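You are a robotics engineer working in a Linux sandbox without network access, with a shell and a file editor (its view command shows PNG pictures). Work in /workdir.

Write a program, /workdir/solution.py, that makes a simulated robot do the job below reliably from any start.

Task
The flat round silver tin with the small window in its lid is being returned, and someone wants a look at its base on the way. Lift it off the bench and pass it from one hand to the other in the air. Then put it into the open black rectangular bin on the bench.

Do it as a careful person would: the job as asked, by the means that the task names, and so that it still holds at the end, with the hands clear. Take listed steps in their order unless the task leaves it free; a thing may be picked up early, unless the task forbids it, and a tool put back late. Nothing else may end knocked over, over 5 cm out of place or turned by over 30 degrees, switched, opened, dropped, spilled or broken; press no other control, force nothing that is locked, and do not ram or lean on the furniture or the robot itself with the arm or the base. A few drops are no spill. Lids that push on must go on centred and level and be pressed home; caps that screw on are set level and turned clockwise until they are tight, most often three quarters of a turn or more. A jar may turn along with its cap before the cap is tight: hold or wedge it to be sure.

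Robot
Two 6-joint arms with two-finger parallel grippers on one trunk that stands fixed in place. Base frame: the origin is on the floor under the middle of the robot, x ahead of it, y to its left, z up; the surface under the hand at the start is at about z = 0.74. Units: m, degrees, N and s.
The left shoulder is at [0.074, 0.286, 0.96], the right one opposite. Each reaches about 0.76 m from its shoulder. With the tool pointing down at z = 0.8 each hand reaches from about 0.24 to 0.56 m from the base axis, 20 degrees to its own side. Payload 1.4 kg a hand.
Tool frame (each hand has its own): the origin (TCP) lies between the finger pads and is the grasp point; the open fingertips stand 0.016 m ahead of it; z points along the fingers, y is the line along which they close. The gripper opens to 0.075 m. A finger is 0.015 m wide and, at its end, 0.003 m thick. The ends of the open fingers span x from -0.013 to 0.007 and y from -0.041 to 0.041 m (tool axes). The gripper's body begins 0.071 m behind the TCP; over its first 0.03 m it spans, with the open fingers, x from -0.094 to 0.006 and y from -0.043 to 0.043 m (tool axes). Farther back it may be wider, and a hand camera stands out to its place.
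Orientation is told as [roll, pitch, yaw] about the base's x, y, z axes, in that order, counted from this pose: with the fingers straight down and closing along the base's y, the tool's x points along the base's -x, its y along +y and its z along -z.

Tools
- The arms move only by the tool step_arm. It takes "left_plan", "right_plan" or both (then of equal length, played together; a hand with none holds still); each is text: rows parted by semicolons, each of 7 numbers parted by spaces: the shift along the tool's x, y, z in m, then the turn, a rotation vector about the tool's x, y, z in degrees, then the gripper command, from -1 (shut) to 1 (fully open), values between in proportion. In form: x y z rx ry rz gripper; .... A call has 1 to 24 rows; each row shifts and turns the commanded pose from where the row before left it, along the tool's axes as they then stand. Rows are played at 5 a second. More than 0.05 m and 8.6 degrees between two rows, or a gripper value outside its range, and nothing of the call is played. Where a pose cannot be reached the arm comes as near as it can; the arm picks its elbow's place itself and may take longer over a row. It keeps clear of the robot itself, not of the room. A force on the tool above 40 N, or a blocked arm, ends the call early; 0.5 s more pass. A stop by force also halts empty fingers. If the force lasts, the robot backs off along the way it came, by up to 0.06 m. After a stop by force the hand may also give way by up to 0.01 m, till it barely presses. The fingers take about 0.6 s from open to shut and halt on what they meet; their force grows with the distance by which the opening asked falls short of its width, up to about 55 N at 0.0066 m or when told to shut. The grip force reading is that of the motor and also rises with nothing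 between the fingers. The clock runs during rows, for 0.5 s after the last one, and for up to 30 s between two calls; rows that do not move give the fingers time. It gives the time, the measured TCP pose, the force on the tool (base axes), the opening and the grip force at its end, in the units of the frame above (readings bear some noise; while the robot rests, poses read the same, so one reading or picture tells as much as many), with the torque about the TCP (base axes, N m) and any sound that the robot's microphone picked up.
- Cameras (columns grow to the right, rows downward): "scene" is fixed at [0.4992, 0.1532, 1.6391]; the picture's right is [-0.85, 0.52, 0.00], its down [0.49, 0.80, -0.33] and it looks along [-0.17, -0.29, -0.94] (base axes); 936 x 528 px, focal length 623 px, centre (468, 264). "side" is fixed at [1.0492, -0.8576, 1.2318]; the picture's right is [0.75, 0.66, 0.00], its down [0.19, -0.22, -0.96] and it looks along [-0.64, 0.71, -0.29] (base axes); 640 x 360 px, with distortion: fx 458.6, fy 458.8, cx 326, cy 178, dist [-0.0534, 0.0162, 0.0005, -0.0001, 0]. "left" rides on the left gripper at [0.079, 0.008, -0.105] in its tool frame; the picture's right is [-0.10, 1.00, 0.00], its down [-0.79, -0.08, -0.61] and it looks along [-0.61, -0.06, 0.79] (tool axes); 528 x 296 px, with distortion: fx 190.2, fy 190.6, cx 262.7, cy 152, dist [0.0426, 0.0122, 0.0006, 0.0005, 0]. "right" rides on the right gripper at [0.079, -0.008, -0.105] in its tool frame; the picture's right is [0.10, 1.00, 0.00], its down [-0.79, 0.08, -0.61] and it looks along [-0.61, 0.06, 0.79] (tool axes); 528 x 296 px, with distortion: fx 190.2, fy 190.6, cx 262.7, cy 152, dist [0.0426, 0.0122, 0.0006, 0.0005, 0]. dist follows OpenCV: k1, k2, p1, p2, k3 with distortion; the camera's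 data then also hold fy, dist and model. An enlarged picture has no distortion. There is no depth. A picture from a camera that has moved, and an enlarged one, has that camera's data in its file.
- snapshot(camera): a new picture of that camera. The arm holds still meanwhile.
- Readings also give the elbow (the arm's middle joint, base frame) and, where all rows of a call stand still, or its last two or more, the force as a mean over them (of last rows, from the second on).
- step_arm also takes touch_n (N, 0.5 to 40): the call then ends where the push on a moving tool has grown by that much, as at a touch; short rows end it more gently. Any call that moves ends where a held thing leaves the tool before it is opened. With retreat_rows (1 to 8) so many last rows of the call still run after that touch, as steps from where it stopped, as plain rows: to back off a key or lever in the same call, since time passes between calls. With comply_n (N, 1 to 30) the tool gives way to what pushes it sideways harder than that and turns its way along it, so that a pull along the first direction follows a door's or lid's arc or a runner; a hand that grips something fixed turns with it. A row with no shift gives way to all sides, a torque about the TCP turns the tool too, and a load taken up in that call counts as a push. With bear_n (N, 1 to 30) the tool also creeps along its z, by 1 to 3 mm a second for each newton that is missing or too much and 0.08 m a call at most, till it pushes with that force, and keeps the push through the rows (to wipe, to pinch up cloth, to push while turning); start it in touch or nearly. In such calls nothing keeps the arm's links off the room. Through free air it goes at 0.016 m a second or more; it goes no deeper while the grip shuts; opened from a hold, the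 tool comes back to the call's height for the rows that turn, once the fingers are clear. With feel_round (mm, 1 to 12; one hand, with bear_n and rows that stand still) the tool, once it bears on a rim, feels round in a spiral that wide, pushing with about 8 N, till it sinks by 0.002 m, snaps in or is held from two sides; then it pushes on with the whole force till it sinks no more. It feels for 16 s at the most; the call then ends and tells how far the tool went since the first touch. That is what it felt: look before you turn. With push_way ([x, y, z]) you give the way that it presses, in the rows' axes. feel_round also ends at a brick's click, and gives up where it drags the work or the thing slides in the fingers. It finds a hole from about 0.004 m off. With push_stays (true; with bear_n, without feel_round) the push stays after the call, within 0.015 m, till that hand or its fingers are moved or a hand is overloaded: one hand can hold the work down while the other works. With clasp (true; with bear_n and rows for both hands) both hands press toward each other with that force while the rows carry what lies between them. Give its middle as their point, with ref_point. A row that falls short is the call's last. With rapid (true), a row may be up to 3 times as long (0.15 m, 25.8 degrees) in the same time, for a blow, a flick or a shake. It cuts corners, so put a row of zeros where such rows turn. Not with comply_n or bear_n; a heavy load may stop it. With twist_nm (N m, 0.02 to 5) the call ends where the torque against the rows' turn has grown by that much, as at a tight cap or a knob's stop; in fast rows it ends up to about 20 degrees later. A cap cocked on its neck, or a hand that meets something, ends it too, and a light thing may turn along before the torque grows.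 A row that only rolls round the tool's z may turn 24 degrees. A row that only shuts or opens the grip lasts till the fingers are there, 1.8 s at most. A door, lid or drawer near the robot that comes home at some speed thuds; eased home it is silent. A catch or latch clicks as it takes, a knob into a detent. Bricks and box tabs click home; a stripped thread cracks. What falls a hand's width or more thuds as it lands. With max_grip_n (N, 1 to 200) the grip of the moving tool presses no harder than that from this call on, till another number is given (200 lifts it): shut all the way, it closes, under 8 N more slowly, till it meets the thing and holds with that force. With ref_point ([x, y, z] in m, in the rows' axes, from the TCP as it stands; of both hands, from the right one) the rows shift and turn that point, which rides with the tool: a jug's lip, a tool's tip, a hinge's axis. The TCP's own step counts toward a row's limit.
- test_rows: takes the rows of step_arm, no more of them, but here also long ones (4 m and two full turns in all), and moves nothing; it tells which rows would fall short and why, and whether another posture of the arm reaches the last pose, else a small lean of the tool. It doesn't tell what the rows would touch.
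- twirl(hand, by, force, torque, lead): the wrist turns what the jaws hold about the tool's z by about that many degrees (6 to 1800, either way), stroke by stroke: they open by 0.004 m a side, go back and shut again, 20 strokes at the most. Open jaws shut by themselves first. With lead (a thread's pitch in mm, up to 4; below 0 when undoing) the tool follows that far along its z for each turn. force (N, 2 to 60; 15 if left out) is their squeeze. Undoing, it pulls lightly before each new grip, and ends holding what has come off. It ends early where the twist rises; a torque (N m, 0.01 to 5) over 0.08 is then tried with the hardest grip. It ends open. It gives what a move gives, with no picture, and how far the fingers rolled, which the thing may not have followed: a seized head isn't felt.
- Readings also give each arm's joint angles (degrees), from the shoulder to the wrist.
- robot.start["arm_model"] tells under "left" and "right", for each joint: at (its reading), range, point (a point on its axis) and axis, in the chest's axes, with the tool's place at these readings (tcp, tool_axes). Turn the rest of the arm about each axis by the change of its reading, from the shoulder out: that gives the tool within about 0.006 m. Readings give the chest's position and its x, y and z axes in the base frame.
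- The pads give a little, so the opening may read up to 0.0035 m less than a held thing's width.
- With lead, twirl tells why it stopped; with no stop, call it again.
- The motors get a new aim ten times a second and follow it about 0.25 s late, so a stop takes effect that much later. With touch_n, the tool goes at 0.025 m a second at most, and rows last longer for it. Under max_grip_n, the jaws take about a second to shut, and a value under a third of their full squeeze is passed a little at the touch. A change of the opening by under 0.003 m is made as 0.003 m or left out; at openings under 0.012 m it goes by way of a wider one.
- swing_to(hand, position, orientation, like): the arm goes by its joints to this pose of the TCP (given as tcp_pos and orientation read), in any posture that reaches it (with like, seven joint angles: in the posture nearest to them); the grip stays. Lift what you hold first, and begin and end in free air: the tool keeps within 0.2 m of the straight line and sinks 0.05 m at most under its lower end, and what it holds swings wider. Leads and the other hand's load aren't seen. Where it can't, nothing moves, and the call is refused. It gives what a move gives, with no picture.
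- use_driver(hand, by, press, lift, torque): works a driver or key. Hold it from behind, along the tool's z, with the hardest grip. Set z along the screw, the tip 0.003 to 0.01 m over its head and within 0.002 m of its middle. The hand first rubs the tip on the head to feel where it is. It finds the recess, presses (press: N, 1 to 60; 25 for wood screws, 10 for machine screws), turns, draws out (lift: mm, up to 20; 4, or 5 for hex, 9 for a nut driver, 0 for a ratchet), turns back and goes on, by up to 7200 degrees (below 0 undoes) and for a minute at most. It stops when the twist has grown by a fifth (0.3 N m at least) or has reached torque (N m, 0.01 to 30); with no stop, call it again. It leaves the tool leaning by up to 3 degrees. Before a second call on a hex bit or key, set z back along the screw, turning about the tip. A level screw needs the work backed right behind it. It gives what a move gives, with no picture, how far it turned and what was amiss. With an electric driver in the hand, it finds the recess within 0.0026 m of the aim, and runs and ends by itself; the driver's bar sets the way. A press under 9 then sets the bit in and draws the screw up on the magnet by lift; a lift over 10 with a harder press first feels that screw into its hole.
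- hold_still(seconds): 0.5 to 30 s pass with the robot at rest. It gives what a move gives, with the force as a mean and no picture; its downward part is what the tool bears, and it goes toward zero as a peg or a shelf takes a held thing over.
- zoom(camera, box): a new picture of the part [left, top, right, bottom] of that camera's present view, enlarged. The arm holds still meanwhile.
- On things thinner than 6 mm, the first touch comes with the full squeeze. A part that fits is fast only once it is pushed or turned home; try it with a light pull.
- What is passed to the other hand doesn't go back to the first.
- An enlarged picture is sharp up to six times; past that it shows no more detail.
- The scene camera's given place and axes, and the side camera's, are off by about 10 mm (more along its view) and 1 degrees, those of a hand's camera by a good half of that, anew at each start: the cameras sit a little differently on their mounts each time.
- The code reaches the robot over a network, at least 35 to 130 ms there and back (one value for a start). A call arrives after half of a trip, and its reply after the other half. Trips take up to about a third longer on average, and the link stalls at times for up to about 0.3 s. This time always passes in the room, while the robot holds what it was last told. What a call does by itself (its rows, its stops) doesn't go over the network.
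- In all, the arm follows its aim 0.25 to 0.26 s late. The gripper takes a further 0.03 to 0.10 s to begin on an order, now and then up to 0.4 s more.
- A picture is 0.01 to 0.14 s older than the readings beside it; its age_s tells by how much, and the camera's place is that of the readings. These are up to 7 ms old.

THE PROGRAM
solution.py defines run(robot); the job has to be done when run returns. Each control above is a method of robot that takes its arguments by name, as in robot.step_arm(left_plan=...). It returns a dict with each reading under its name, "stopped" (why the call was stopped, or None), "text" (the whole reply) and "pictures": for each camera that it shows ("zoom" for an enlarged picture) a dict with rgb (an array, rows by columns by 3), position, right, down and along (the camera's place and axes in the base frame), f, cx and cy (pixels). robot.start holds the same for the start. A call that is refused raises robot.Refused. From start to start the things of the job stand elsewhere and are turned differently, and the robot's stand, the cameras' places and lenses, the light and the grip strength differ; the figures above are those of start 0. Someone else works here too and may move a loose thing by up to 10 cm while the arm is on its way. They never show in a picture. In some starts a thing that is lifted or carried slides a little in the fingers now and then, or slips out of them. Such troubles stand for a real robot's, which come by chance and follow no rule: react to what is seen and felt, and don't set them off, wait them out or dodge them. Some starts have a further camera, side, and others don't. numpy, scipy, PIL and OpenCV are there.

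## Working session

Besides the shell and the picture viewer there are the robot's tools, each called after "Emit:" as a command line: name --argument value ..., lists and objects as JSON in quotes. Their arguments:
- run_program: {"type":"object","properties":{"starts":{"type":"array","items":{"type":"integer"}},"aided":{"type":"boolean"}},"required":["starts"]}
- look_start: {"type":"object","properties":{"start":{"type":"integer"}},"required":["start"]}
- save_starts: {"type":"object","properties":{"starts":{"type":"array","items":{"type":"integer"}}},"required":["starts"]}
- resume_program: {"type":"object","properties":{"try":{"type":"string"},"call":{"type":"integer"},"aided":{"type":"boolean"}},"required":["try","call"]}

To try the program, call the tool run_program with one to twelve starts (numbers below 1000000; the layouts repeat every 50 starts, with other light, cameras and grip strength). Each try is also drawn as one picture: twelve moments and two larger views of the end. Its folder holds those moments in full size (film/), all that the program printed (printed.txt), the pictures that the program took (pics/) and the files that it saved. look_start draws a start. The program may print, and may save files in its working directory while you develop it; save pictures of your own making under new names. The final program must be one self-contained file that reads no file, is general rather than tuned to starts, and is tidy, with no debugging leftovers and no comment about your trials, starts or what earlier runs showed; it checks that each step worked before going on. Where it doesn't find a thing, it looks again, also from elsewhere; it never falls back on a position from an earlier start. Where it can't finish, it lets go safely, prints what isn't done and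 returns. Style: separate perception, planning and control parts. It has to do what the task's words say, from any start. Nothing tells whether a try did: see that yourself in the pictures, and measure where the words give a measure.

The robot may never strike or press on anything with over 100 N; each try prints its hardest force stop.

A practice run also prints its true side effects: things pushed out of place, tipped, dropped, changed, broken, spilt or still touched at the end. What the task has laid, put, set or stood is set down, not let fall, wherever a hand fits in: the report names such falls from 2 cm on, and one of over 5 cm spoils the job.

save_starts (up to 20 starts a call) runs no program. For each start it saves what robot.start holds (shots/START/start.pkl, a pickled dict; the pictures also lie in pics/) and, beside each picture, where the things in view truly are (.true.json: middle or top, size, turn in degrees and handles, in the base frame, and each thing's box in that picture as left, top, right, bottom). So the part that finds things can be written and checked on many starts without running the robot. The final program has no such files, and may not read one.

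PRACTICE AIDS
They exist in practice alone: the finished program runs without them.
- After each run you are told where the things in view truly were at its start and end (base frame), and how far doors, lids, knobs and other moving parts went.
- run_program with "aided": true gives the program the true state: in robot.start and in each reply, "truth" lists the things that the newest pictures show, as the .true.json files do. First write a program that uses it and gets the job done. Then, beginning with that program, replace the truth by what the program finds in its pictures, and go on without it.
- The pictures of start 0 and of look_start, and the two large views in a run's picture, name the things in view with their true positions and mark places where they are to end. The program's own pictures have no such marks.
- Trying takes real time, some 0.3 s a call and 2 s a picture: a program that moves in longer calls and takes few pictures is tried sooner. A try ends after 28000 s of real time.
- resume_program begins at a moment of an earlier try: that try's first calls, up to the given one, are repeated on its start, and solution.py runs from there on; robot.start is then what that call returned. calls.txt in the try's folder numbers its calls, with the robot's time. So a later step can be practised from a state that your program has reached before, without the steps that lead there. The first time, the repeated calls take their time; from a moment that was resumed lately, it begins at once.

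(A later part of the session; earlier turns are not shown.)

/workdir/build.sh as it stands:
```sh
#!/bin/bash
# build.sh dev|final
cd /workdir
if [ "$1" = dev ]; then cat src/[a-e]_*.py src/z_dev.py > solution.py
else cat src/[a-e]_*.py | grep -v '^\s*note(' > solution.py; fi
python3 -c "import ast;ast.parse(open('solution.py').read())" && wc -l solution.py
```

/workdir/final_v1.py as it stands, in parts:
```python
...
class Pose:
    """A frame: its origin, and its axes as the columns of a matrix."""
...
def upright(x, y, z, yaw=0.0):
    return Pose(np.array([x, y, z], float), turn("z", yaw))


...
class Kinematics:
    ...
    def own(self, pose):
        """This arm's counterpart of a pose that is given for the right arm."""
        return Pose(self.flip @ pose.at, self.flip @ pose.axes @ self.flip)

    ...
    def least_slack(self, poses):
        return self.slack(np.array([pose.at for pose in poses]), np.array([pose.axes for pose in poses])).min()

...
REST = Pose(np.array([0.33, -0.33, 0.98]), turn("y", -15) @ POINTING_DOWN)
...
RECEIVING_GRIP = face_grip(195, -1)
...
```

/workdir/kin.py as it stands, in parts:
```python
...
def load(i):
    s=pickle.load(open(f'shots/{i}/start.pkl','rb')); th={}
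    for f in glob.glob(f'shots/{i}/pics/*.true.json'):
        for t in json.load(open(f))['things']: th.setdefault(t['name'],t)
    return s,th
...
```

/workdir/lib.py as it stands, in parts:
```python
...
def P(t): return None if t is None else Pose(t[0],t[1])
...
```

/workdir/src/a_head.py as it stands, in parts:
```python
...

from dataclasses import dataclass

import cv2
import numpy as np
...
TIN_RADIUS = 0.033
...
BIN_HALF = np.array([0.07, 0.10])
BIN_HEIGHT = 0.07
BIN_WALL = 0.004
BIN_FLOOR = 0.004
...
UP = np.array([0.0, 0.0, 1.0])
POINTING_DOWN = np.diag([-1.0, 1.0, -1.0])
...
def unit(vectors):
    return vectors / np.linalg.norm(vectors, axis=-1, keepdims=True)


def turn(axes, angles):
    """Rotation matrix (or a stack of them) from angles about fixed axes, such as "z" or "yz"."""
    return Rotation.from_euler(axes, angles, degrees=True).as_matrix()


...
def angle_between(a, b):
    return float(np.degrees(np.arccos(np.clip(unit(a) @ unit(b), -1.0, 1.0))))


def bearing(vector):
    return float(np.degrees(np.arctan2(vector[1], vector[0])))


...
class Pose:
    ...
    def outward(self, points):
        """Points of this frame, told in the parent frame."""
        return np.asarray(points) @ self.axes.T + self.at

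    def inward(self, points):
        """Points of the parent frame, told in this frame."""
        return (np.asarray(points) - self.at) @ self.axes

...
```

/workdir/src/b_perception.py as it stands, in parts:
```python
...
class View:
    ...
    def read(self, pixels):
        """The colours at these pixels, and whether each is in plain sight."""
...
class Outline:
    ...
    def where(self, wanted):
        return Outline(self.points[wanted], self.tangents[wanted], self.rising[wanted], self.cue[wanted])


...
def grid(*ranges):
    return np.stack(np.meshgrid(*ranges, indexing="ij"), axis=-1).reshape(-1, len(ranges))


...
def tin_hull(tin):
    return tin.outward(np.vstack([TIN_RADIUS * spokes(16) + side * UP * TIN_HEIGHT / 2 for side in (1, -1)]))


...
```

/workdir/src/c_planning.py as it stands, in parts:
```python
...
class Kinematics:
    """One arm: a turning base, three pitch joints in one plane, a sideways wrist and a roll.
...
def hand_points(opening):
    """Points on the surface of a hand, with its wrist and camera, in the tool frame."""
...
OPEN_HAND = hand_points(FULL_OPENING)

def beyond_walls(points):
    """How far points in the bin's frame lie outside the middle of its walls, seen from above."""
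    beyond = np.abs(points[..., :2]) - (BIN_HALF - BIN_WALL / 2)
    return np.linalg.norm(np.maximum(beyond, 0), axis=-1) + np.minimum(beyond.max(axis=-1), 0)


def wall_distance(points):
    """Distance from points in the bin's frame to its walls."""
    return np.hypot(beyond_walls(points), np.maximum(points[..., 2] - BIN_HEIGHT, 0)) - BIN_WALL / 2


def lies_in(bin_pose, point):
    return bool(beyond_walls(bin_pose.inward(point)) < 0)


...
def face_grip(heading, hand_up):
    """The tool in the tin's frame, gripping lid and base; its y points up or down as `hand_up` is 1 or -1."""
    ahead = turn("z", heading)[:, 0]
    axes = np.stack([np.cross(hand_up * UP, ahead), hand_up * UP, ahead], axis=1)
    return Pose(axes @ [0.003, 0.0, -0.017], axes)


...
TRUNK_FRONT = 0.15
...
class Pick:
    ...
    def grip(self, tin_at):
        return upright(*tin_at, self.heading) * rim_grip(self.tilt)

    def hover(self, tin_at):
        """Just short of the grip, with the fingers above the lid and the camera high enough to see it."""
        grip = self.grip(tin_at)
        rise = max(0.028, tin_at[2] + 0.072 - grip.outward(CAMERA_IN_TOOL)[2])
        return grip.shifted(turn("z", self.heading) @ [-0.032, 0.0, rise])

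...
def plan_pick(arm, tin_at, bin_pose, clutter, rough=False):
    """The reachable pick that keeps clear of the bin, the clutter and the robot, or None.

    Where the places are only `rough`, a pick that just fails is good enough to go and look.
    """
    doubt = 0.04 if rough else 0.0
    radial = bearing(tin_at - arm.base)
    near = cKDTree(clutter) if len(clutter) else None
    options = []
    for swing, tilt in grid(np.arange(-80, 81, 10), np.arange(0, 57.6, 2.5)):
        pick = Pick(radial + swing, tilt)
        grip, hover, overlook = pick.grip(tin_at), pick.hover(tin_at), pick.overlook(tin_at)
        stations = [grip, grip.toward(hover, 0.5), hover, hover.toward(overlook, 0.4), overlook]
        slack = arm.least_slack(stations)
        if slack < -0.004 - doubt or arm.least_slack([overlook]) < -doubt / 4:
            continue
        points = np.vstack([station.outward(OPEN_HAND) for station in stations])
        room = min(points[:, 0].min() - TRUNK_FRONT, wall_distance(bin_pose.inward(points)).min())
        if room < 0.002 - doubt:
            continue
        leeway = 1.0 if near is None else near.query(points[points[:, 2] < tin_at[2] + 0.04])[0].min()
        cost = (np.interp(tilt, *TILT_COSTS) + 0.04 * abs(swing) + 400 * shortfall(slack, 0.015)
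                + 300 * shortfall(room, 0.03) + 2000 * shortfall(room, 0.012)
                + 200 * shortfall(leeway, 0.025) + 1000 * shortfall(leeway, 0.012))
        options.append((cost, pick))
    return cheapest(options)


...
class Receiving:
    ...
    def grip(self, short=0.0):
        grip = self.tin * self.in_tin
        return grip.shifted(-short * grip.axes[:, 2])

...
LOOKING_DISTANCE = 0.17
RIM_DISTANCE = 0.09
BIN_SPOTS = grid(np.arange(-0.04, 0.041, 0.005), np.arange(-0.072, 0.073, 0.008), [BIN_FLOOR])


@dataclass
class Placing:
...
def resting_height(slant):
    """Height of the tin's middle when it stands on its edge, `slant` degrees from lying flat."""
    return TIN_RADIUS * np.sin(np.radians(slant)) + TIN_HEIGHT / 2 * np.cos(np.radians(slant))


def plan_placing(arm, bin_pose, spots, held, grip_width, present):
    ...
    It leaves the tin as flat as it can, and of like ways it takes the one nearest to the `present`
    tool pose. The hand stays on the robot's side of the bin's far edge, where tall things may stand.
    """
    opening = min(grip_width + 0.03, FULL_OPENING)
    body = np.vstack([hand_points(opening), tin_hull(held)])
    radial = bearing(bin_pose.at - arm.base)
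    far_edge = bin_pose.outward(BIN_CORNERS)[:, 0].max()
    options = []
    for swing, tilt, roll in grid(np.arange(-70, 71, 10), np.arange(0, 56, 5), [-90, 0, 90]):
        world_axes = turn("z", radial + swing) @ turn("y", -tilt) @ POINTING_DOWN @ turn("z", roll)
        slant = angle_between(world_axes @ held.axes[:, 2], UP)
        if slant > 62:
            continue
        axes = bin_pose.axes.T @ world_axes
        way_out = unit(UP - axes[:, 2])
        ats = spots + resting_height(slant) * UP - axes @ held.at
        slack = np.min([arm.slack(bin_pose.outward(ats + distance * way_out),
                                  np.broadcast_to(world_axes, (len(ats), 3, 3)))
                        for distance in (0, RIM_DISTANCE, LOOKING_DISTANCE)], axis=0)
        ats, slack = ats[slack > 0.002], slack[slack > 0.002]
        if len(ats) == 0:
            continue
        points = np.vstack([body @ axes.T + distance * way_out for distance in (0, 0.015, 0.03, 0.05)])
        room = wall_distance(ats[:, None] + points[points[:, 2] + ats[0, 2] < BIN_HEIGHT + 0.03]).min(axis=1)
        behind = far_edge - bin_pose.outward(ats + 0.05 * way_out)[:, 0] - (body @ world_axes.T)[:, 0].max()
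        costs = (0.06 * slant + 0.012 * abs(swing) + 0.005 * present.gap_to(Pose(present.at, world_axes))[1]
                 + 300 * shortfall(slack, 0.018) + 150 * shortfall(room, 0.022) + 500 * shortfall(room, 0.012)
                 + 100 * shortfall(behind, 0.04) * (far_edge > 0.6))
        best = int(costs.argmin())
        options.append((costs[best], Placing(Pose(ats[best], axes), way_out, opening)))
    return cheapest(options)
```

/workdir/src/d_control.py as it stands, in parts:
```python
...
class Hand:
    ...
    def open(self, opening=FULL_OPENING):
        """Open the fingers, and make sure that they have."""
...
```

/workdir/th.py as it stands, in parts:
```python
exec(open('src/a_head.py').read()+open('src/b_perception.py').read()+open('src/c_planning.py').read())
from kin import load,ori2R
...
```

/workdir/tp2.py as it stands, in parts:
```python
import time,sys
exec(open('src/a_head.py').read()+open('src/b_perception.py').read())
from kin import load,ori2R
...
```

```bash
cd /workdir && cat > t51.py <<'E'
from lib import *
def signed(points):
    inside=-beyond_walls(points)-BIN_WALL/2; above=points[...,2]-BIN_HEIGHT
    return np.where((inside>0)&(above>0),np.hypot(inside,above),np.maximum(inside,above))
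cases=pickle.load(open('placecases.pkl','rb'))
def table(c,extra=.03,minslack=.015):
    h=c['hand']; arm=Kinematics(c['start'],h['side']); arm.skew=h['skew']
    b,held=P(c['bin']),P(c['held']); body=np.vstack([hand_points(h['opening']+extra),tin_hull(held)])
    radial=bearing(b.at-arm.base); print(c['run'],h['side'],'bin',b.at*1e3,round(bearing(b.axes[:,0])),'radial %.0f'%radial,'extra',extra)
    up=np.sign(held.axes[1,2])
    spins=range(-10,51,10)
    print('slant',*['%16d'%s for s in spins])
    for slant in range(30,66,5):
        row=[]
        for spin in spins:
            best=None
            for swing in range(-90,91,10):
                W=turn('z',radial+swing)@turn('y',slant)@face_grip(0,up).axes@turn('y',-spin)
                assert abs(angle_between(W@held.axes[:,2],UP)-slant)<1
                axes=b.axes.T@W; wo=unit(UP-axes[:,2]); ats=BIN_SPOTS+resting_height(slant)*UP-axes@held.at
                slack=np.min([arm.slack(b.outward(ats+d*wo),np.broadcast_to(W,(len(ats),3,3))) for d in (0,RIM_DISTANCE,LOOKING_DISTANCE)],axis=0)
                ats,slack=ats[slack>minslack],slack[slack>minslack]
                if not len(ats): continue
                pts=np.vstack([body@axes.T+d*wo for d in (0,.015,.03,.05)])
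                room=signed(ats[:,None]+pts[pts[:,2]+ats[0,2]<.11]).min(1); i=(room+1e-3*slack).argmax()
                if best is None or room[i]>best[0]: best=(room[i],slack[i],swing,W[2,0])
            row.append('        -       ' if best is None else '%3d/%-3d s%3d x%2d'%(best[0]*1e3,best[1]*1e3,best[2],best[3]*10))
        print('%5d'%slant,*row)
for n in ('023_start348','017_start143','017_start136','017_start122'):
    c=[c for c in cases if c['run']==n][0]; table(c)
table([c for c in cases if c['run']=='016_start25'][0],minslack=.002)
E
python3 t51.py
```

```text
023_start348 left bin [528.3 138.1 741.8] 89 radial -19 extra 0.03
slant              -10                0               10               20               30               40               50
   30   1/21  s 30 x 0   2/34  s 20 x 0  -4/50  s 10 x 0 -14/24  s-90 x-1 -14/45  s-90 x-2 -17/61  s-90 x-3 -22/75  s-90 x-3
   35   1/15  s 30 x 0   2/29  s 20 x 0   6/15  s 20 x 0  -5/63  s  0 x-1  -9/50  s-90 x-2 -12/75  s-90 x-3 -16/87  s-90 x-4
   40  -3/39  s 20 x 1   2/26  s 20 x 0   1/42  s 10 x-1   2/29  s 10 x-2  -8/81  s-80 x-3  -7/89  s-90 x-4 -10/131 s-80 x-4
   45  -3/36  s 20 x 1   2/25  s 20 x 0   1/40  s 10 x-1   7/26  s 10 x-2  -3/48  s-90 x-3  -4/84  s-90 x-4  -5/111 s-90 x-5
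   50  -2/34  s 20 x 1   2/23  s 20 x 0   1/39  s 10 x-1   9/25  s 10 x-2   2/158 s-40 x-3   0/85  s-90 x-4  -4/119 s-90 x-5
   55  -2/33  s 20 x 1   3/21  s 20 x 0   7/42  s 10 x-1  17/26  s 10 x-2   6/155 s-40 x-4   0/86  s-90 x-5  -4/120 s-90 x-6
   60  -2/31  s 20 x 1   4/21  s 20 x 0  15/42  s 10 x-1  22/26  s 10 x-2  11/143 s-40 x-4   1/88  s-90 x-5  -4/122 s-90 x-6
   65  -2/30  s 20 x 1  11/57  s 10 x 0  20/44  s 10 x-1  27/29  s 10 x-3  14/165 s-60 x-4   0/90  s-90 x-5  -4/124 s-90 x-6
017_start143 left bin [499.6  47.2 748.9] 74 radial -30 extra 0.03
slant              -10                0               10               20               30               40               50
   30   5/18  s 30 x 0   3/32  s 20 x 0  -5/71  s  0 x 0 -15/65  s  0 x-1 -13/42  s-90 x-2 -18/73  s-90 x-3 -21/88  s-90 x-3
   35   0/16  s 30 x 0   5/27  s 20 x 0   4/41  s 10 x 0  -6/86  s-10 x-1  -9/45  s-90 x-2 -13/87  s-90 x-3 -14/100 s-90 x-4
   40   0/38  s 20 x 1   5/24  s 20 x 0   6/39  s 10 x-1   1/27  s 10 x-2  -8/79  s-80 x-3  -7/81  s-90 x-4 -10/105 s-90 x-4
   45   0/35  s 20 x 1   6/21  s 20 x 0   6/38  s 10 x-1   8/22  s 10 x-2  -2/33  s-90 x-3  -4/82  s-90 x-4 -10/114 s-90 x-5
   50   1/34  s 20 x 1   6/19  s 20 x 0   6/37  s 10 x-1  11/19  s 10 x-2   0/132 s-50 x-3  -2/75  s-90 x-4 -10/116 s-90 x-5
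   55   2/33  s 20 x 1   6/20  s 20 x 0   7/38  s 10 x-1  16/21  s 10 x-2   5/142 s-40 x-4  -2/76  s-90 x-5  -9/117 s-90 x-6
   60   2/32  s 20 x 1   6/20  s 20 x 0  14/39  s 10 x-1  23/23  s 10 x-2  10/128 s-40 x-4  -2/77  s-90 x-5  -9/164 s-40 x-6
   65   2/31  s 20 x 1  11/20  s 20 x 0  21/40  s 10 x-1  27/24  s 10 x-3  13/113 s-40 x-4   0/137 s-40 x-5  -9/120 s-90 x-6
017_start136 left bin [639.7  28.4 751.3] -176 radial -25 extra 0.03
slant              -10                0               10               20               30               40               50
   30   2/16  s-30 x 0   3/19  s-40 x 0  -5/17  s-60 x 0 -12/48  s 10 x-1 -14/34  s 10 x-2 -21/52  s  0 x-3 -18/32  s  0 x-3
   35   1/42  s  0 x 0   5/15  s-40 x 0   4/23  s-50 x 0  -6/28  s-70 x-1 -10/27  s 10 x-2 -20/54  s  0 x-3 -13/28  s  0 x-4
   40   4/20  s-10 x 1   5/25  s-20 x 0  10/21  s-40 x-1   1/34  s-60 x-2  -8/27  s 10 x-3 -15/55  s  0 x-4 -10/32  s  0 x-4
   45   4/21  s  0 x 1   6/22  s-10 x 0  11/19  s-30 x-1   9/17  s-60 x-2  -1/26  s 10 x-3 -10/56  s  0 x-4  -9/34  s  0 x-5
   50   5/23  s 10 x 1   6/21  s  0 x 0   7/17  s-20 x-1  15/19  s-40 x-2   0/23  s-80 x-3  -6/41  s  0 x-4  -8/29  s  0 x-5
   55   6/18  s 20 x 1   4/17  s 20 x 0   5/15  s 10 x-1  14/16  s-40 x-2   5/16  s-80 x-4  -5/24  s  0 x-5 -11/17  s  0 x-6
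   60   1/17  s 20 x 1   1/16  s  0 x 0   1/16  s-10 x-1  11/16  s-40 x-2   9/22  s-70 x-4 -10/15  s  0 x-5 -19/37  s-10 x-6
   65  -5/17  s 20 x 1  -1/16  s 20 x 0  -4/18  s  0 x-1   4/16  s-40 x-3  14/16  s-70 x-4  -8/86  s-70 x-5 -20/15  s-10 x-6
017_start122 left bin [517.  107.8 744.9] 23 radial -23 extra 0.03
slant              -10                0               10               20               30               40               50
   30   4/127 s-20 x 0   2/133 s-30 x 0  -5/121 s-30 x 0 -15/73  s  0 x-1 -25/21  s 10 x-2 -30/75  s-90 x-3 -33/97  s-80 x-3
   35   5/133 s-20 x 0   6/144 s-30 x 0   3/123 s-20 x 0  -7/140 s-40 x-1 -19/17  s 10 x-2 -22/87  s-90 x-3 -25/102 s-90 x-4
   40   8/140 s-20 x 1   8/134 s-20 x 0  12/149 s-30 x-1   0/144 s-30 x-2 -13/148 s-40 x-3 -18/100 s-90 x-4 -20/112 s-90 x-4
   45   9/145 s-20 x 1  13/137 s-20 x 0  13/131 s-20 x-1   8/161 s-40 x-2  -6/95  s-90 x-3 -11/112 s-90 x-4 -17/124 s-90 x-5
   50  10/120 s-10 x 1  12/115 s-10 x 0  16/161 s-30 x-1  15/156 s-30 x-2  -1/169 s-50 x-3  -9/121 s-90 x-4 -16/131 s-90 x-5
   55  12/122 s-10 x 1  15/116 s-10 x 0  18/139 s-20 x-1  21/161 s-30 x-2   3/172 s-50 x-4  -5/126 s-90 x-5 -16/139 s-90 x-6
   60  14/112 s-10 x 1  16/113 s-20 x 0  20/126 s-20 x-1  24/152 s-40 x-2   8/176 s-50 x-4  -3/123 s-90 x-5 -17/149 s-90 x-6
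   65  16/85  s-10 x 1  20/94  s-10 x 0  23/108 s-30 x-1  27/129 s-40 x-3  12/168 s-60 x-4  -2/120 s-90 x-5 -18/155 s-90 x-6
016_start25 right bin [537.6 196.6 741.7] 9 radial 46 extra 0.03
slant              -10                0               10               20               30               40               50
   30  -2/11  s  0 x 0   1/2   s 30 x 0   0/10  s 30 x 0 -10/34  s 40 x-1 -20/35  s-10 x-2 -25/17  s-10 x-3 -29/37  s  0 x-3
   35   0/6   s  0 x 0   3/6   s 10 x 0   4/2   s 40 x 0  -1/17  s 50 x-1 -14/7   s 80 x-2 -18/17  s-10 x-3 -29/41  s  0 x-4
   40   1/2   s-10 x 1   1/2   s 10 x 0   3/5   s 20 x-1   7/6   s 40 x-2  -7/40  s 50 x-3 -11/11  s-10 x-4 -29/31  s  0 x-4
   45   0/3   s-20 x 1   0/2   s-10 x 0   1/3   s 20 x-1   7/4   s 50 x-2   0/28  s 50 x-3 -11/7   s-10 x-4 -26/19  s  0 x-5
   50  -3/6   s-30 x 1  -6/19  s  0 x 0   1/3   s  0 x-1   8/2   s 30 x-2   5/15  s 40 x-3 -14/72  s 70 x-4 -22/2   s  0 x-5
   55  -3/2   s-30 x 1  -1/5   s-30 x 0   0/5   s  0 x-1   7/3   s 40 x-2  11/13  s 50 x-4 -10/63  s 70 x-5 -35/90  s 90 x-6
   60  -4/12  s-30 x 1  -2/5   s  0 x 0   1/3   s 20 x-1   4/6   s 40 x-2  13/5   s 60 x-4  -6/59  s 50 x-5 -32/133 s 60 x-6
   65  -1/4   s-30 x 1  -5/3   s-20 x 0  -5/2   s 10 x-1   3/3   s 30 x-3  13/2   s 50 x-4  -3/44  s 50 x-5 -30/113 s 80 x-6
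```

```bash
cd /workdir && python3 - <<'E'
p='src/c_planning.py'; s=open(p).read()
old=s[s.index('def wall_distance(points):'):s.index('def lies_in(')]
new='''def wall_room(points, spot):
    """How far points in the bin's frame keep from its walls; below 0 if a wall parts them from the `spot`."""
    aside = np.sign(beyond_walls(spot)) * beyond_walls(points) - BIN_WALL / 2
    above = points[..., 2] - BIN_HEIGHT
    return np.where(np.minimum(aside, above) > 0, np.hypot(aside, above), np.maximum(aside, above))


'''
s=s.replace(old,new)
s=s.replace("room = min(points[:, 0].min() - TRUNK_FRONT, wall_distance(bin_pose.inward(points)).min())",
            "room = min(points[:, 0].min() - TRUNK_FRONT, wall_room(bin_pose.inward(points), bin_pose.inward(tin_at)).min())")
s=s.replace('''    for swing, tilt, roll in grid(np.arange(-70, 71, 10), np.arange(0, 56, 5), [-90, 0, 90]):
        world_axes = turn("z", radial + swing) @ turn("y", -tilt) @ POINTING_DOWN @ turn("z", roll)
''','''    for swing, tilt, (roll, lean) in product(range(-70, 71, 10), range(0, 56, 5), HAND_TURNS):
        world_axes = turn("yz", [-tilt, radial + swing]) @ POINTING_DOWN @ turn("yz", [-lean, roll])
''')
s=s.replace('''        room = wall_distance(ats[:, None] + points[points[:, 2] + ats[0, 2] < BIN_HEIGHT + 0.03]).min(axis=1)
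''','''        low = points[points[:, 2] + ats[0, 2] < BIN_HEIGHT + 0.025]
        room = wall_room(ats[:, None] + low, spots[0]).min(axis=1)
''')
s=s.replace('''BIN_SPOTS = grid(np.arange(-0.04, 0.041, 0.005), np.arange(-0.072, 0.073, 0.008), [BIN_FLOOR])
''','''BIN_SPOTS = grid(np.arange(-0.04, 0.041, 0.005), np.arange(-0.072, 0.073, 0.008), [BIN_FLOOR])
# Roll and lean of the hand. Leaning round a tin that is held by its faces lifts the fingers' wedges over the rim.
HAND_TURNS = [(0, 0), *product((-90, 90), (0, 11, 22))]
''')
open(p,'w').write(s)
p='src/a_head.py'; s=open(p).read()
s=s.replace("from dataclasses import dataclass\n","from dataclasses import dataclass\nfrom itertools import product\n"); open(p,'w').write(s)
E
grep -n "wall_distance" src/*.py; ls shots | head -80 | tr '\n' ' '; cat kin.py | head -20; ls shots/0 shots/0/pics
```

```text
0 1 10 11 12 13 14 15 16 17 18 19 2 20 21 22 23 24 25 26 27 28 29 3 30 31 32 33 34 35 36 37 38 39 4 40 41 42 43 44 45 46 47 48 49 5 6 7 8 9 import numpy as np, pickle, json, glob
from scipy.spatial.transform import Rotation as Rot
R0=np.diag([-1.,1,-1])
def ori2R(o): return Rot.from_euler('xyz',o,degrees=True).as_matrix()@R0
def R2ori(R): return Rot.from_matrix(R@R0.T).as_euler('xyz',degrees=True)
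class Arm:
    def __init__(s,st,hand):
        m=st['arm_model'][hand]; k=[0,1,3,4,5,6]
        c=np.array(st['chest position']); A=np.array(st['chest axes']).T
        s.at=np.radians(np.array(m['at'])[k]); s.rng=np.radians(np.array(m['range'])[k])
        s.pt=np.array(m['point'])[k]@A.T+c; s.ax=np.array(m['axis'])[k]@A.T
        s.ax/=np.linalg.norm(s.ax,axis=1)[:,None]
        s.p=A@np.array(m['tcp'])+c; s.R=Rot.from_matrix(A@np.array(m['tool_axes']).T).as_matrix()
    def fk(s,q,full=False):
        R=np.eye(3); t=np.zeros(3); P=[];Ax=[]
        for i in range(6):
            P.append(R@s.pt[i]+t); Ax.append(R@s.ax[i])
            Ri=Rot.from_rotvec(s.ax[i]*(q[i]-s.at[i])).as_matrix()
            t=t+R@(s.pt[i]-Ri@s.pt[i]); R=R@Ri
        if full: return R@s.p+t,R@s.R,np.array(P),np.array(Ax)
shots/0:
pics
start.pkl

shots/0/pics:
000_left.json
000_left.png
000_left.true.json
000_right.json
000_right.png
000_right.true.json
000_scene.json
000_scene.png
000_scene.true.json
000_side.json
000_side.png
000_side.true.json
```

```bash
cd /workdir && cat > t52.py <<'E'
from lib import *
import final_v1 as O, json, sys
from multiprocessing import Pool
def layout(i):
    st=pickle.load(open(f'shots/{i}/start.pkl','rb')); th={}
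    for f in glob.glob(f'shots/{i}/pics/*.true.json'):
        j=json.load(open(f)); j=j if isinstance(j,list) else j.get('things',j)
        for x in j: th[x['name']]=x
    return st,th['desiccant tin'],th['returns bin']
def room_of(pl,held):
    body=np.vstack([hand_points(pl.opening),tin_hull(held)])
    return min(wall_room((pl.tool.at+d*pl.way_out)+body@pl.tool.axes.T,np.zeros(3)).min() for d in (0,.015,.03,.05,.07,.09))*1e3
def one(a):
    i,side=a
    st,tin,b=layout(i); arm=Kinematics(st,side); bp=upright(*b['centre'][:2],.74,b['yaw'])
    held=Pose(np.array([-.001,0,.02]),arm.own(RECEIVING_GRIP).axes.T if side=='right' and 0 else Kinematics(st,'right' if side=='left' else 'left').own(RECEIVING_GRIP).axes.T)
    pres=arm.own(REST); out=[]
    for f in (O.plan_placing,plan_placing):
        t0=time.process_time(); pl=f(arm,bp,BIN_SPOTS,held,.0246,pres); dt=time.process_time()-t0
        if pl is None: out.append(None); continue
        W=bp.axes@pl.tool.axes
        out.append((round(room_of(pl,held)),round(angle_between(W@held.axes[:,2],UP)),round(np.degrees(np.arcsin(-W[2,0]))),round(arm.least_slack([Pose(bp.outward(pl.tool.at+d*pl.way_out),W) for d in (0,.09,.17)])*1e3),round(dt,1)))
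    return i,side,np.round(bp.at[:2],2).tolist(),round(b['yaw'])%180,out
if __name__=='__main__':
    with Pool() as p: R=p.map(one,[(i,s) for s in ('left','right') for i in range(50)])
    for r in R[:50]: print(*r)
    for s in('left','right'):
        for k in (0,1):
            A=np.array([r[4][k] for r in R if r[1]==s and r[4][k]]); print(s,'old new'.split()[k],len(A),'room',np.percentile(A[:,0],[0,10,25,50,75]),'slant',A[:,1].mean(),'slack',np.percentile(A[:,3],[0,10,50]),'t',A[:,4].mean())
E
nproc; OMP_NUM_THREADS=1 python3 t52.py
```

```text
2
0 left [0.54, 0.06] 169 [(14, 50, 0, 43, 1.8), (17, 55, 18, 98, 5.2)]
1 left [0.44, 0.14] 115 [(10, 60, 0, 50, 2.0), (15, 60, 19, 20, 5.5)]
2 left [0.45, 0.02] 55 [(13, 45, 0, 23, 2.0), (22, 55, 18, 53, 6.1)]
3 left [0.57, -0.04] 13 [(12, 45, 0, 49, 1.5), (23, 55, 18, 46, 4.8)]
4 left [0.42, 0.12] 98 [(9, 60, 0, 83, 2.0), (16, 60, 19, 43, 5.5)]
5 left [0.6, 0.08] 0 [(11, 45, 0, 25, 2.0), (20, 55, 18, 60, 4.5)]
6 left [0.47, 0.03] 109 [(11, 60, 0, 26, 2.1), (12, 60, 19, 66, 6.0)]
7 left [0.48, 0.16] 84 [(8, 60, 0, 19, 1.9), (22, 60, 19, 49, 5.8)]
8 left [0.52, 0.11] 104 [(9, 60, 0, 28, 2.0), (17, 60, 19, 24, 5.0)]
9 left [0.42, 0.19] 86 [(8, 60, 0, 21, 1.9), (22, 60, 19, 45, 5.1)]
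10 left [0.49, 0.08] 119 [(13, 60, 0, 18, 2.1), (12, 60, 19, 20, 4.8)]
11 left [0.43, 0.21] 174 [(20, 60, 0, 78, 2.0), (23, 60, 10, 100, 5.1)]
12 left [0.52, 0.1] 37 [(13, 45, 0, 112, 1.8), (22, 55, 18, 124, 5.3)]
13 left [0.54, 0.09] 77 [(10, 60, 0, 20, 1.6), (22, 55, 18, 19, 4.1)]
14 left [0.45, 0.07] 79 [(9, 60, 0, 18, 1.7), (21, 60, 19, 19, 4.5)]
15 left [0.56, 0.1] 101 [(7, 60, 0, 20, 1.8), (18, 60, 19, 25, 4.9)]
16 left [0.56, -0.03] 155 [(10, 60, 0, 22, 1.4), (20, 55, 18, 23, 4.7)]
17 left [0.52, 0.14] 66 [(19, 60, 0, 23, 2.4), (22, 55, 18, 57, 5.8)]
18 left [0.52, 0.01] 98 [(9, 60, 0, 18, 1.9), (15, 60, 19, 28, 5.4)]
19 left [0.58, 0.09] 17 [(11, 50, 0, 88, 1.7), (23, 55, 18, 95, 5.1)]
20 left [0.54, 0.13] 142 [(12, 55, 0, 22, 2.0), (12, 60, 19, 71, 5.8)]
21 left [0.53, 0.14] 46 [(19, 60, 0, 90, 2.0), (23, 55, 18, 124, 5.3)]
22 left [0.52, 0.1] 24 [(13, 45, 0, 139, 1.9), (23, 55, 18, 161, 5.5)]
23 left [0.47, 0.11] 5 [(13, 45, 0, 151, 2.1), (22, 55, 18, 171, 4.9)]
24 left [0.55, 0.05] 175 [(13, 50, 0, 39, 1.5), (20, 55, 18, 90, 5.3)]
25 left [0.55, 0.19] 6 [(11, 45, 0, 95, 1.9), (23, 55, 18, 115, 4.7)]
26 left [0.54, 0.12] 91 [(5, 60, 0, 22, 1.4), (22, 60, 19, 19, 4.3)]
27 left [0.48, 0.15] 100 [(9, 60, 0, 76, 1.7), (18, 60, 19, 19, 5.5)]
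28 left [0.5, 0.11] 118 [(10, 60, 0, 50, 2.0), (13, 60, 19, 46, 5.5)]
29 left [0.52, 0.09] 106 [(9, 60, 0, 60, 2.0), (15, 60, 19, 21, 5.4)]
30 left [0.45, 0.16] 80 [(9, 40, 0, 19, 2.0), (24, 60, 19, 52, 4.0)]
31 left [0.54, 0.09] 101 [(9, 60, 0, 22, 1.3), (17, 60, 19, 25, 3.9)]
32 left [0.44, 0.09] 169 [(16, 55, 0, 132, 1.5), (22, 55, 18, 158, 4.2)]
33 left [0.48, 0.1] 112 [(10, 60, 0, 28, 1.7), (15, 60, 19, 21, 4.7)]
34 left [0.49, 0.07] 28 [(21, 60, 0, 118, 1.7), (22, 55, 18, 154, 5.3)]
35 left [0.42, 0.13] 60 [(19, 60, 0, 21, 1.8), (22, 55, 18, 48, 4.3)]
36 left [0.64, 0.04] 4 [(6, 35, 0, 17, 1.1), (16, 50, 17, 20, 3.9)]
37 left [0.41, 0.16] 7 [(16, 55, 0, 141, 2.1), (21, 55, 9, 130, 5.4)]
38 left [0.43, 0.13] 1 [(19, 60, 0, 119, 2.2), (22, 55, 18, 145, 6.0)]
39 left [0.59, 0.14] 176 [(9, 60, 0, 48, 1.7), (22, 55, 18, 70, 5.1)]
40 left [0.48, 0.03] 133 [(14, 60, 0, 20, 1.9), (16, 60, 10, 52, 5.4)]
41 left [0.48, 0.03] 51 [(13, 45, 0, 55, 1.6), (22, 55, 18, 57, 5.4)]
42 left [0.52, 0.06] 135 [(12, 60, 0, 28, 1.8), (12, 60, 19, 71, 5.0)]
43 left [0.5, 0.05] 74 [(5, 35, 0, 27, 1.7), (22, 60, 19, 55, 5.4)]
44 left [0.49, 0.06] 65 [(12, 40, 0, 25, 1.6), (22, 55, 18, 19, 5.1)]
45 left [0.64, 0.11] 84 [(8, 60, 0, 19, 1.5), (21, 55, 18, 20, 4.5)]
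46 left [0.53, 0.04] 167 [(12, 45, 0, 57, 1.9), (18, 55, 18, 98, 5.2)]
47 left [0.41, 0.14] 120 [(13, 60, 0, 59, 2.0), (12, 60, 19, 18, 5.4)]
48 left [0.53, 0.12] 87 [(9, 60, 0, 21, 2.0), (25, 60, 19, 20, 5.3)]
49 left [0.47, 0.1] 144 [(16, 55, 0, 37, 2.1), (16, 55, 0, 37, 5.5)]
left old 50 room [ 5.  8.  9. 11. 13.] slant 54.5 slack [17. 19. 28.] t 1.8259999999999996
left new 50 room [12.  12.9 16.  21.  22. ] slant 57.3 slack [18.  19.  50.5] t 5.088
right old 50 room [-40.   -3.5   5.    7.   13. ] slant 53.4 slack [14.  18.9 26. ] t 1.3279999999999998
right new 50 room [-6.   8.9 12.  17.  22. ] slant 55.7 slack [ 5.  16.9 22. ] t 3.954
```

```bash
cd /workdir && python3 - <<'E'
p='src/c_planning.py'; s=open(p).read()
s=s.replace('''    beyond = np.abs(points[..., :2]) - (BIN_HALF - BIN_WALL / 2)
    return np.linalg.norm(np.maximum(beyond, 0), axis=-1) + np.minimum(beyond.max(axis=-1), 0)
''','''    x, y = (np.abs(points[..., axis]) - (BIN_HALF[axis] - BIN_WALL / 2) for axis in (0, 1))
    return beyond_corner(x, y)
''')
s=s.replace('''def beyond_walls(points):''','''def beyond_corner(a, b):
    """Signed distance from a corner, for points that lie `a` and `b` beyond its two faces."""
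    return np.where(np.minimum(a, b) > 0, np.sqrt(a * a + b * b), np.maximum(a, b))


def beyond_walls(points):''')
s=s.replace('''    above = points[..., 2] - BIN_HEIGHT
    return np.where(np.minimum(aside, above) > 0, np.hypot(aside, above), np.maximum(aside, above))
''','''    return beyond_corner(aside, points[..., 2] - BIN_HEIGHT)
''')
s=s.replace("room = min(points[:, 0].min() - TRUNK_FRONT, wall_room(bin_pose.inward(points), bin_pose.inward(tin_at)).min())",
"room = min(points[:, 0].min() - TRUNK_FRONT, wall_room(bin_pose.inward(points), spot).min())")
s=s.replace('''    radial = bearing(tin_at - arm.base)
''','''    radial = bearing(tin_at - arm.base)
    spot = bin_pose.inward(tin_at)
''')
open(p,'w').write(s)
E
cat > t53.py <<'E'
from t52 import *
def two(i):
    st,tin,b=layout(i); rng=np.random.default_rng(i); bp=upright(*b['centre'][:2],.74,b['yaw']); out=[]
    arm=Kinematics(st,'right')
    for k in range(6):
        a=rng.uniform(0,2*np.pi); r=0 if k==0 else rng.uniform(.03,.1)
        t=np.array(tin['centre'])+[r*np.cos(a),r*np.sin(a),0]
        gap=beyond_walls(bp.inward(t))-.002-TIN_RADIUS
        if gap<0.003: continue
        ps=[f(arm,t,bp,[]) for f in (O.plan_pick,plan_pick)]
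        def rm(p):
            if p is None: return None
            st_=[p.grip(t),p.hover(t)]; pts=np.vstack([OPEN_HAND@s.axes.T+s.at for s in st_])
            return (round(p.heading),p.tilt,round(wall_room(bp.inward(pts),bp.inward(t)).min()*1e3))
        out.append((i,np.round(t[:2],2).tolist(),round(gap*1e3),rm(ps[0]),rm(ps[1])))
    return out
if __name__=='__main__':
    with Pool() as p: R=sum(p.map(two,range(50)),[])
    print(len(R),'none old/new',sum(r[3] is None for r in R),sum(r[4] is None for r in R))
    for r in R:
        if r[3]!=r[4] or r[4] is None: print(*r)
E
OMP_NUM_THREADS=1 python3 t52.py | tail -4; OMP_NUM_THREADS=1 python3 t53.py
```

```text
left old 50 room [ 5.  8.  9. 11. 13.] slant 54.5 slack [17. 19. 28.] t 1.4560000000000002
left new 50 room [12.  12.9 16.  21.  22. ] slant 57.3 slack [18.  19.  50.5] t 1.536
right old 50 room [-40.   -3.5   5.    7.   13. ] slant 53.4 slack [14.  18.9 26. ] t 1.2399999999999998
right new 50 room [-6.   8.9 12.  17.  22. ] slant 55.7 slack [ 5.  16.9 22. ] t 1.4820000000000002
295 none old/new 7 7
10 [0.74, -0.02] 126 None None
10 [0.75, -0.06] 159 None None
10 [0.77, -0.05] 164 None None
10 [0.8, -0.13] 245 None None
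21 [0.78, -0.11] 223 None None
21 [0.79, -0.09] 214 None None
26 [0.58, -0.04] 53 (37, np.float64(35.0), 30) (27, np.float64(37.5), 30)
39 [0.72, 0.08] 36 None None
```

```bash
cd /workdir && ./build.sh dev && cat summ.py
```

```text
1474 solution.py
import pickle,json,glob,os,numpy as np
for i in sorted(int(x) for x in os.listdir('shots')):
    s=pickle.load(open(f'shots/{i}/start.pkl','rb'))
    th={}
    for f in glob.glob(f'shots/{i}/pics/*.true.json'):
        for t in json.load(open(f))['things']:
            th.setdefault(t['name'],[t,[]])[1].append(f.split('_')[-1][:2])
    tin=th.get('desiccant tin',[None,[]]); b=th.get('returns bin',[None,[]])
    print(i,'tin',tin[0] and (tin[0]['centre'],tin[0]['size'],tin[0]['foot_top_z']),tin[1],'bin',b[0] and (b[0]['centre'],b[0]['size'],b[0]['yaw']),b[1])
    print('    L',s['left_tcp_pos'],'R',s['right_tcp_pos'],'chest',s['chest position'], 'scene',s['pictures']['scene']['position'],s['pictures']['scene']['rgb'].shape, sorted(set(th)-{'desiccant tin','returns bin'}))
```

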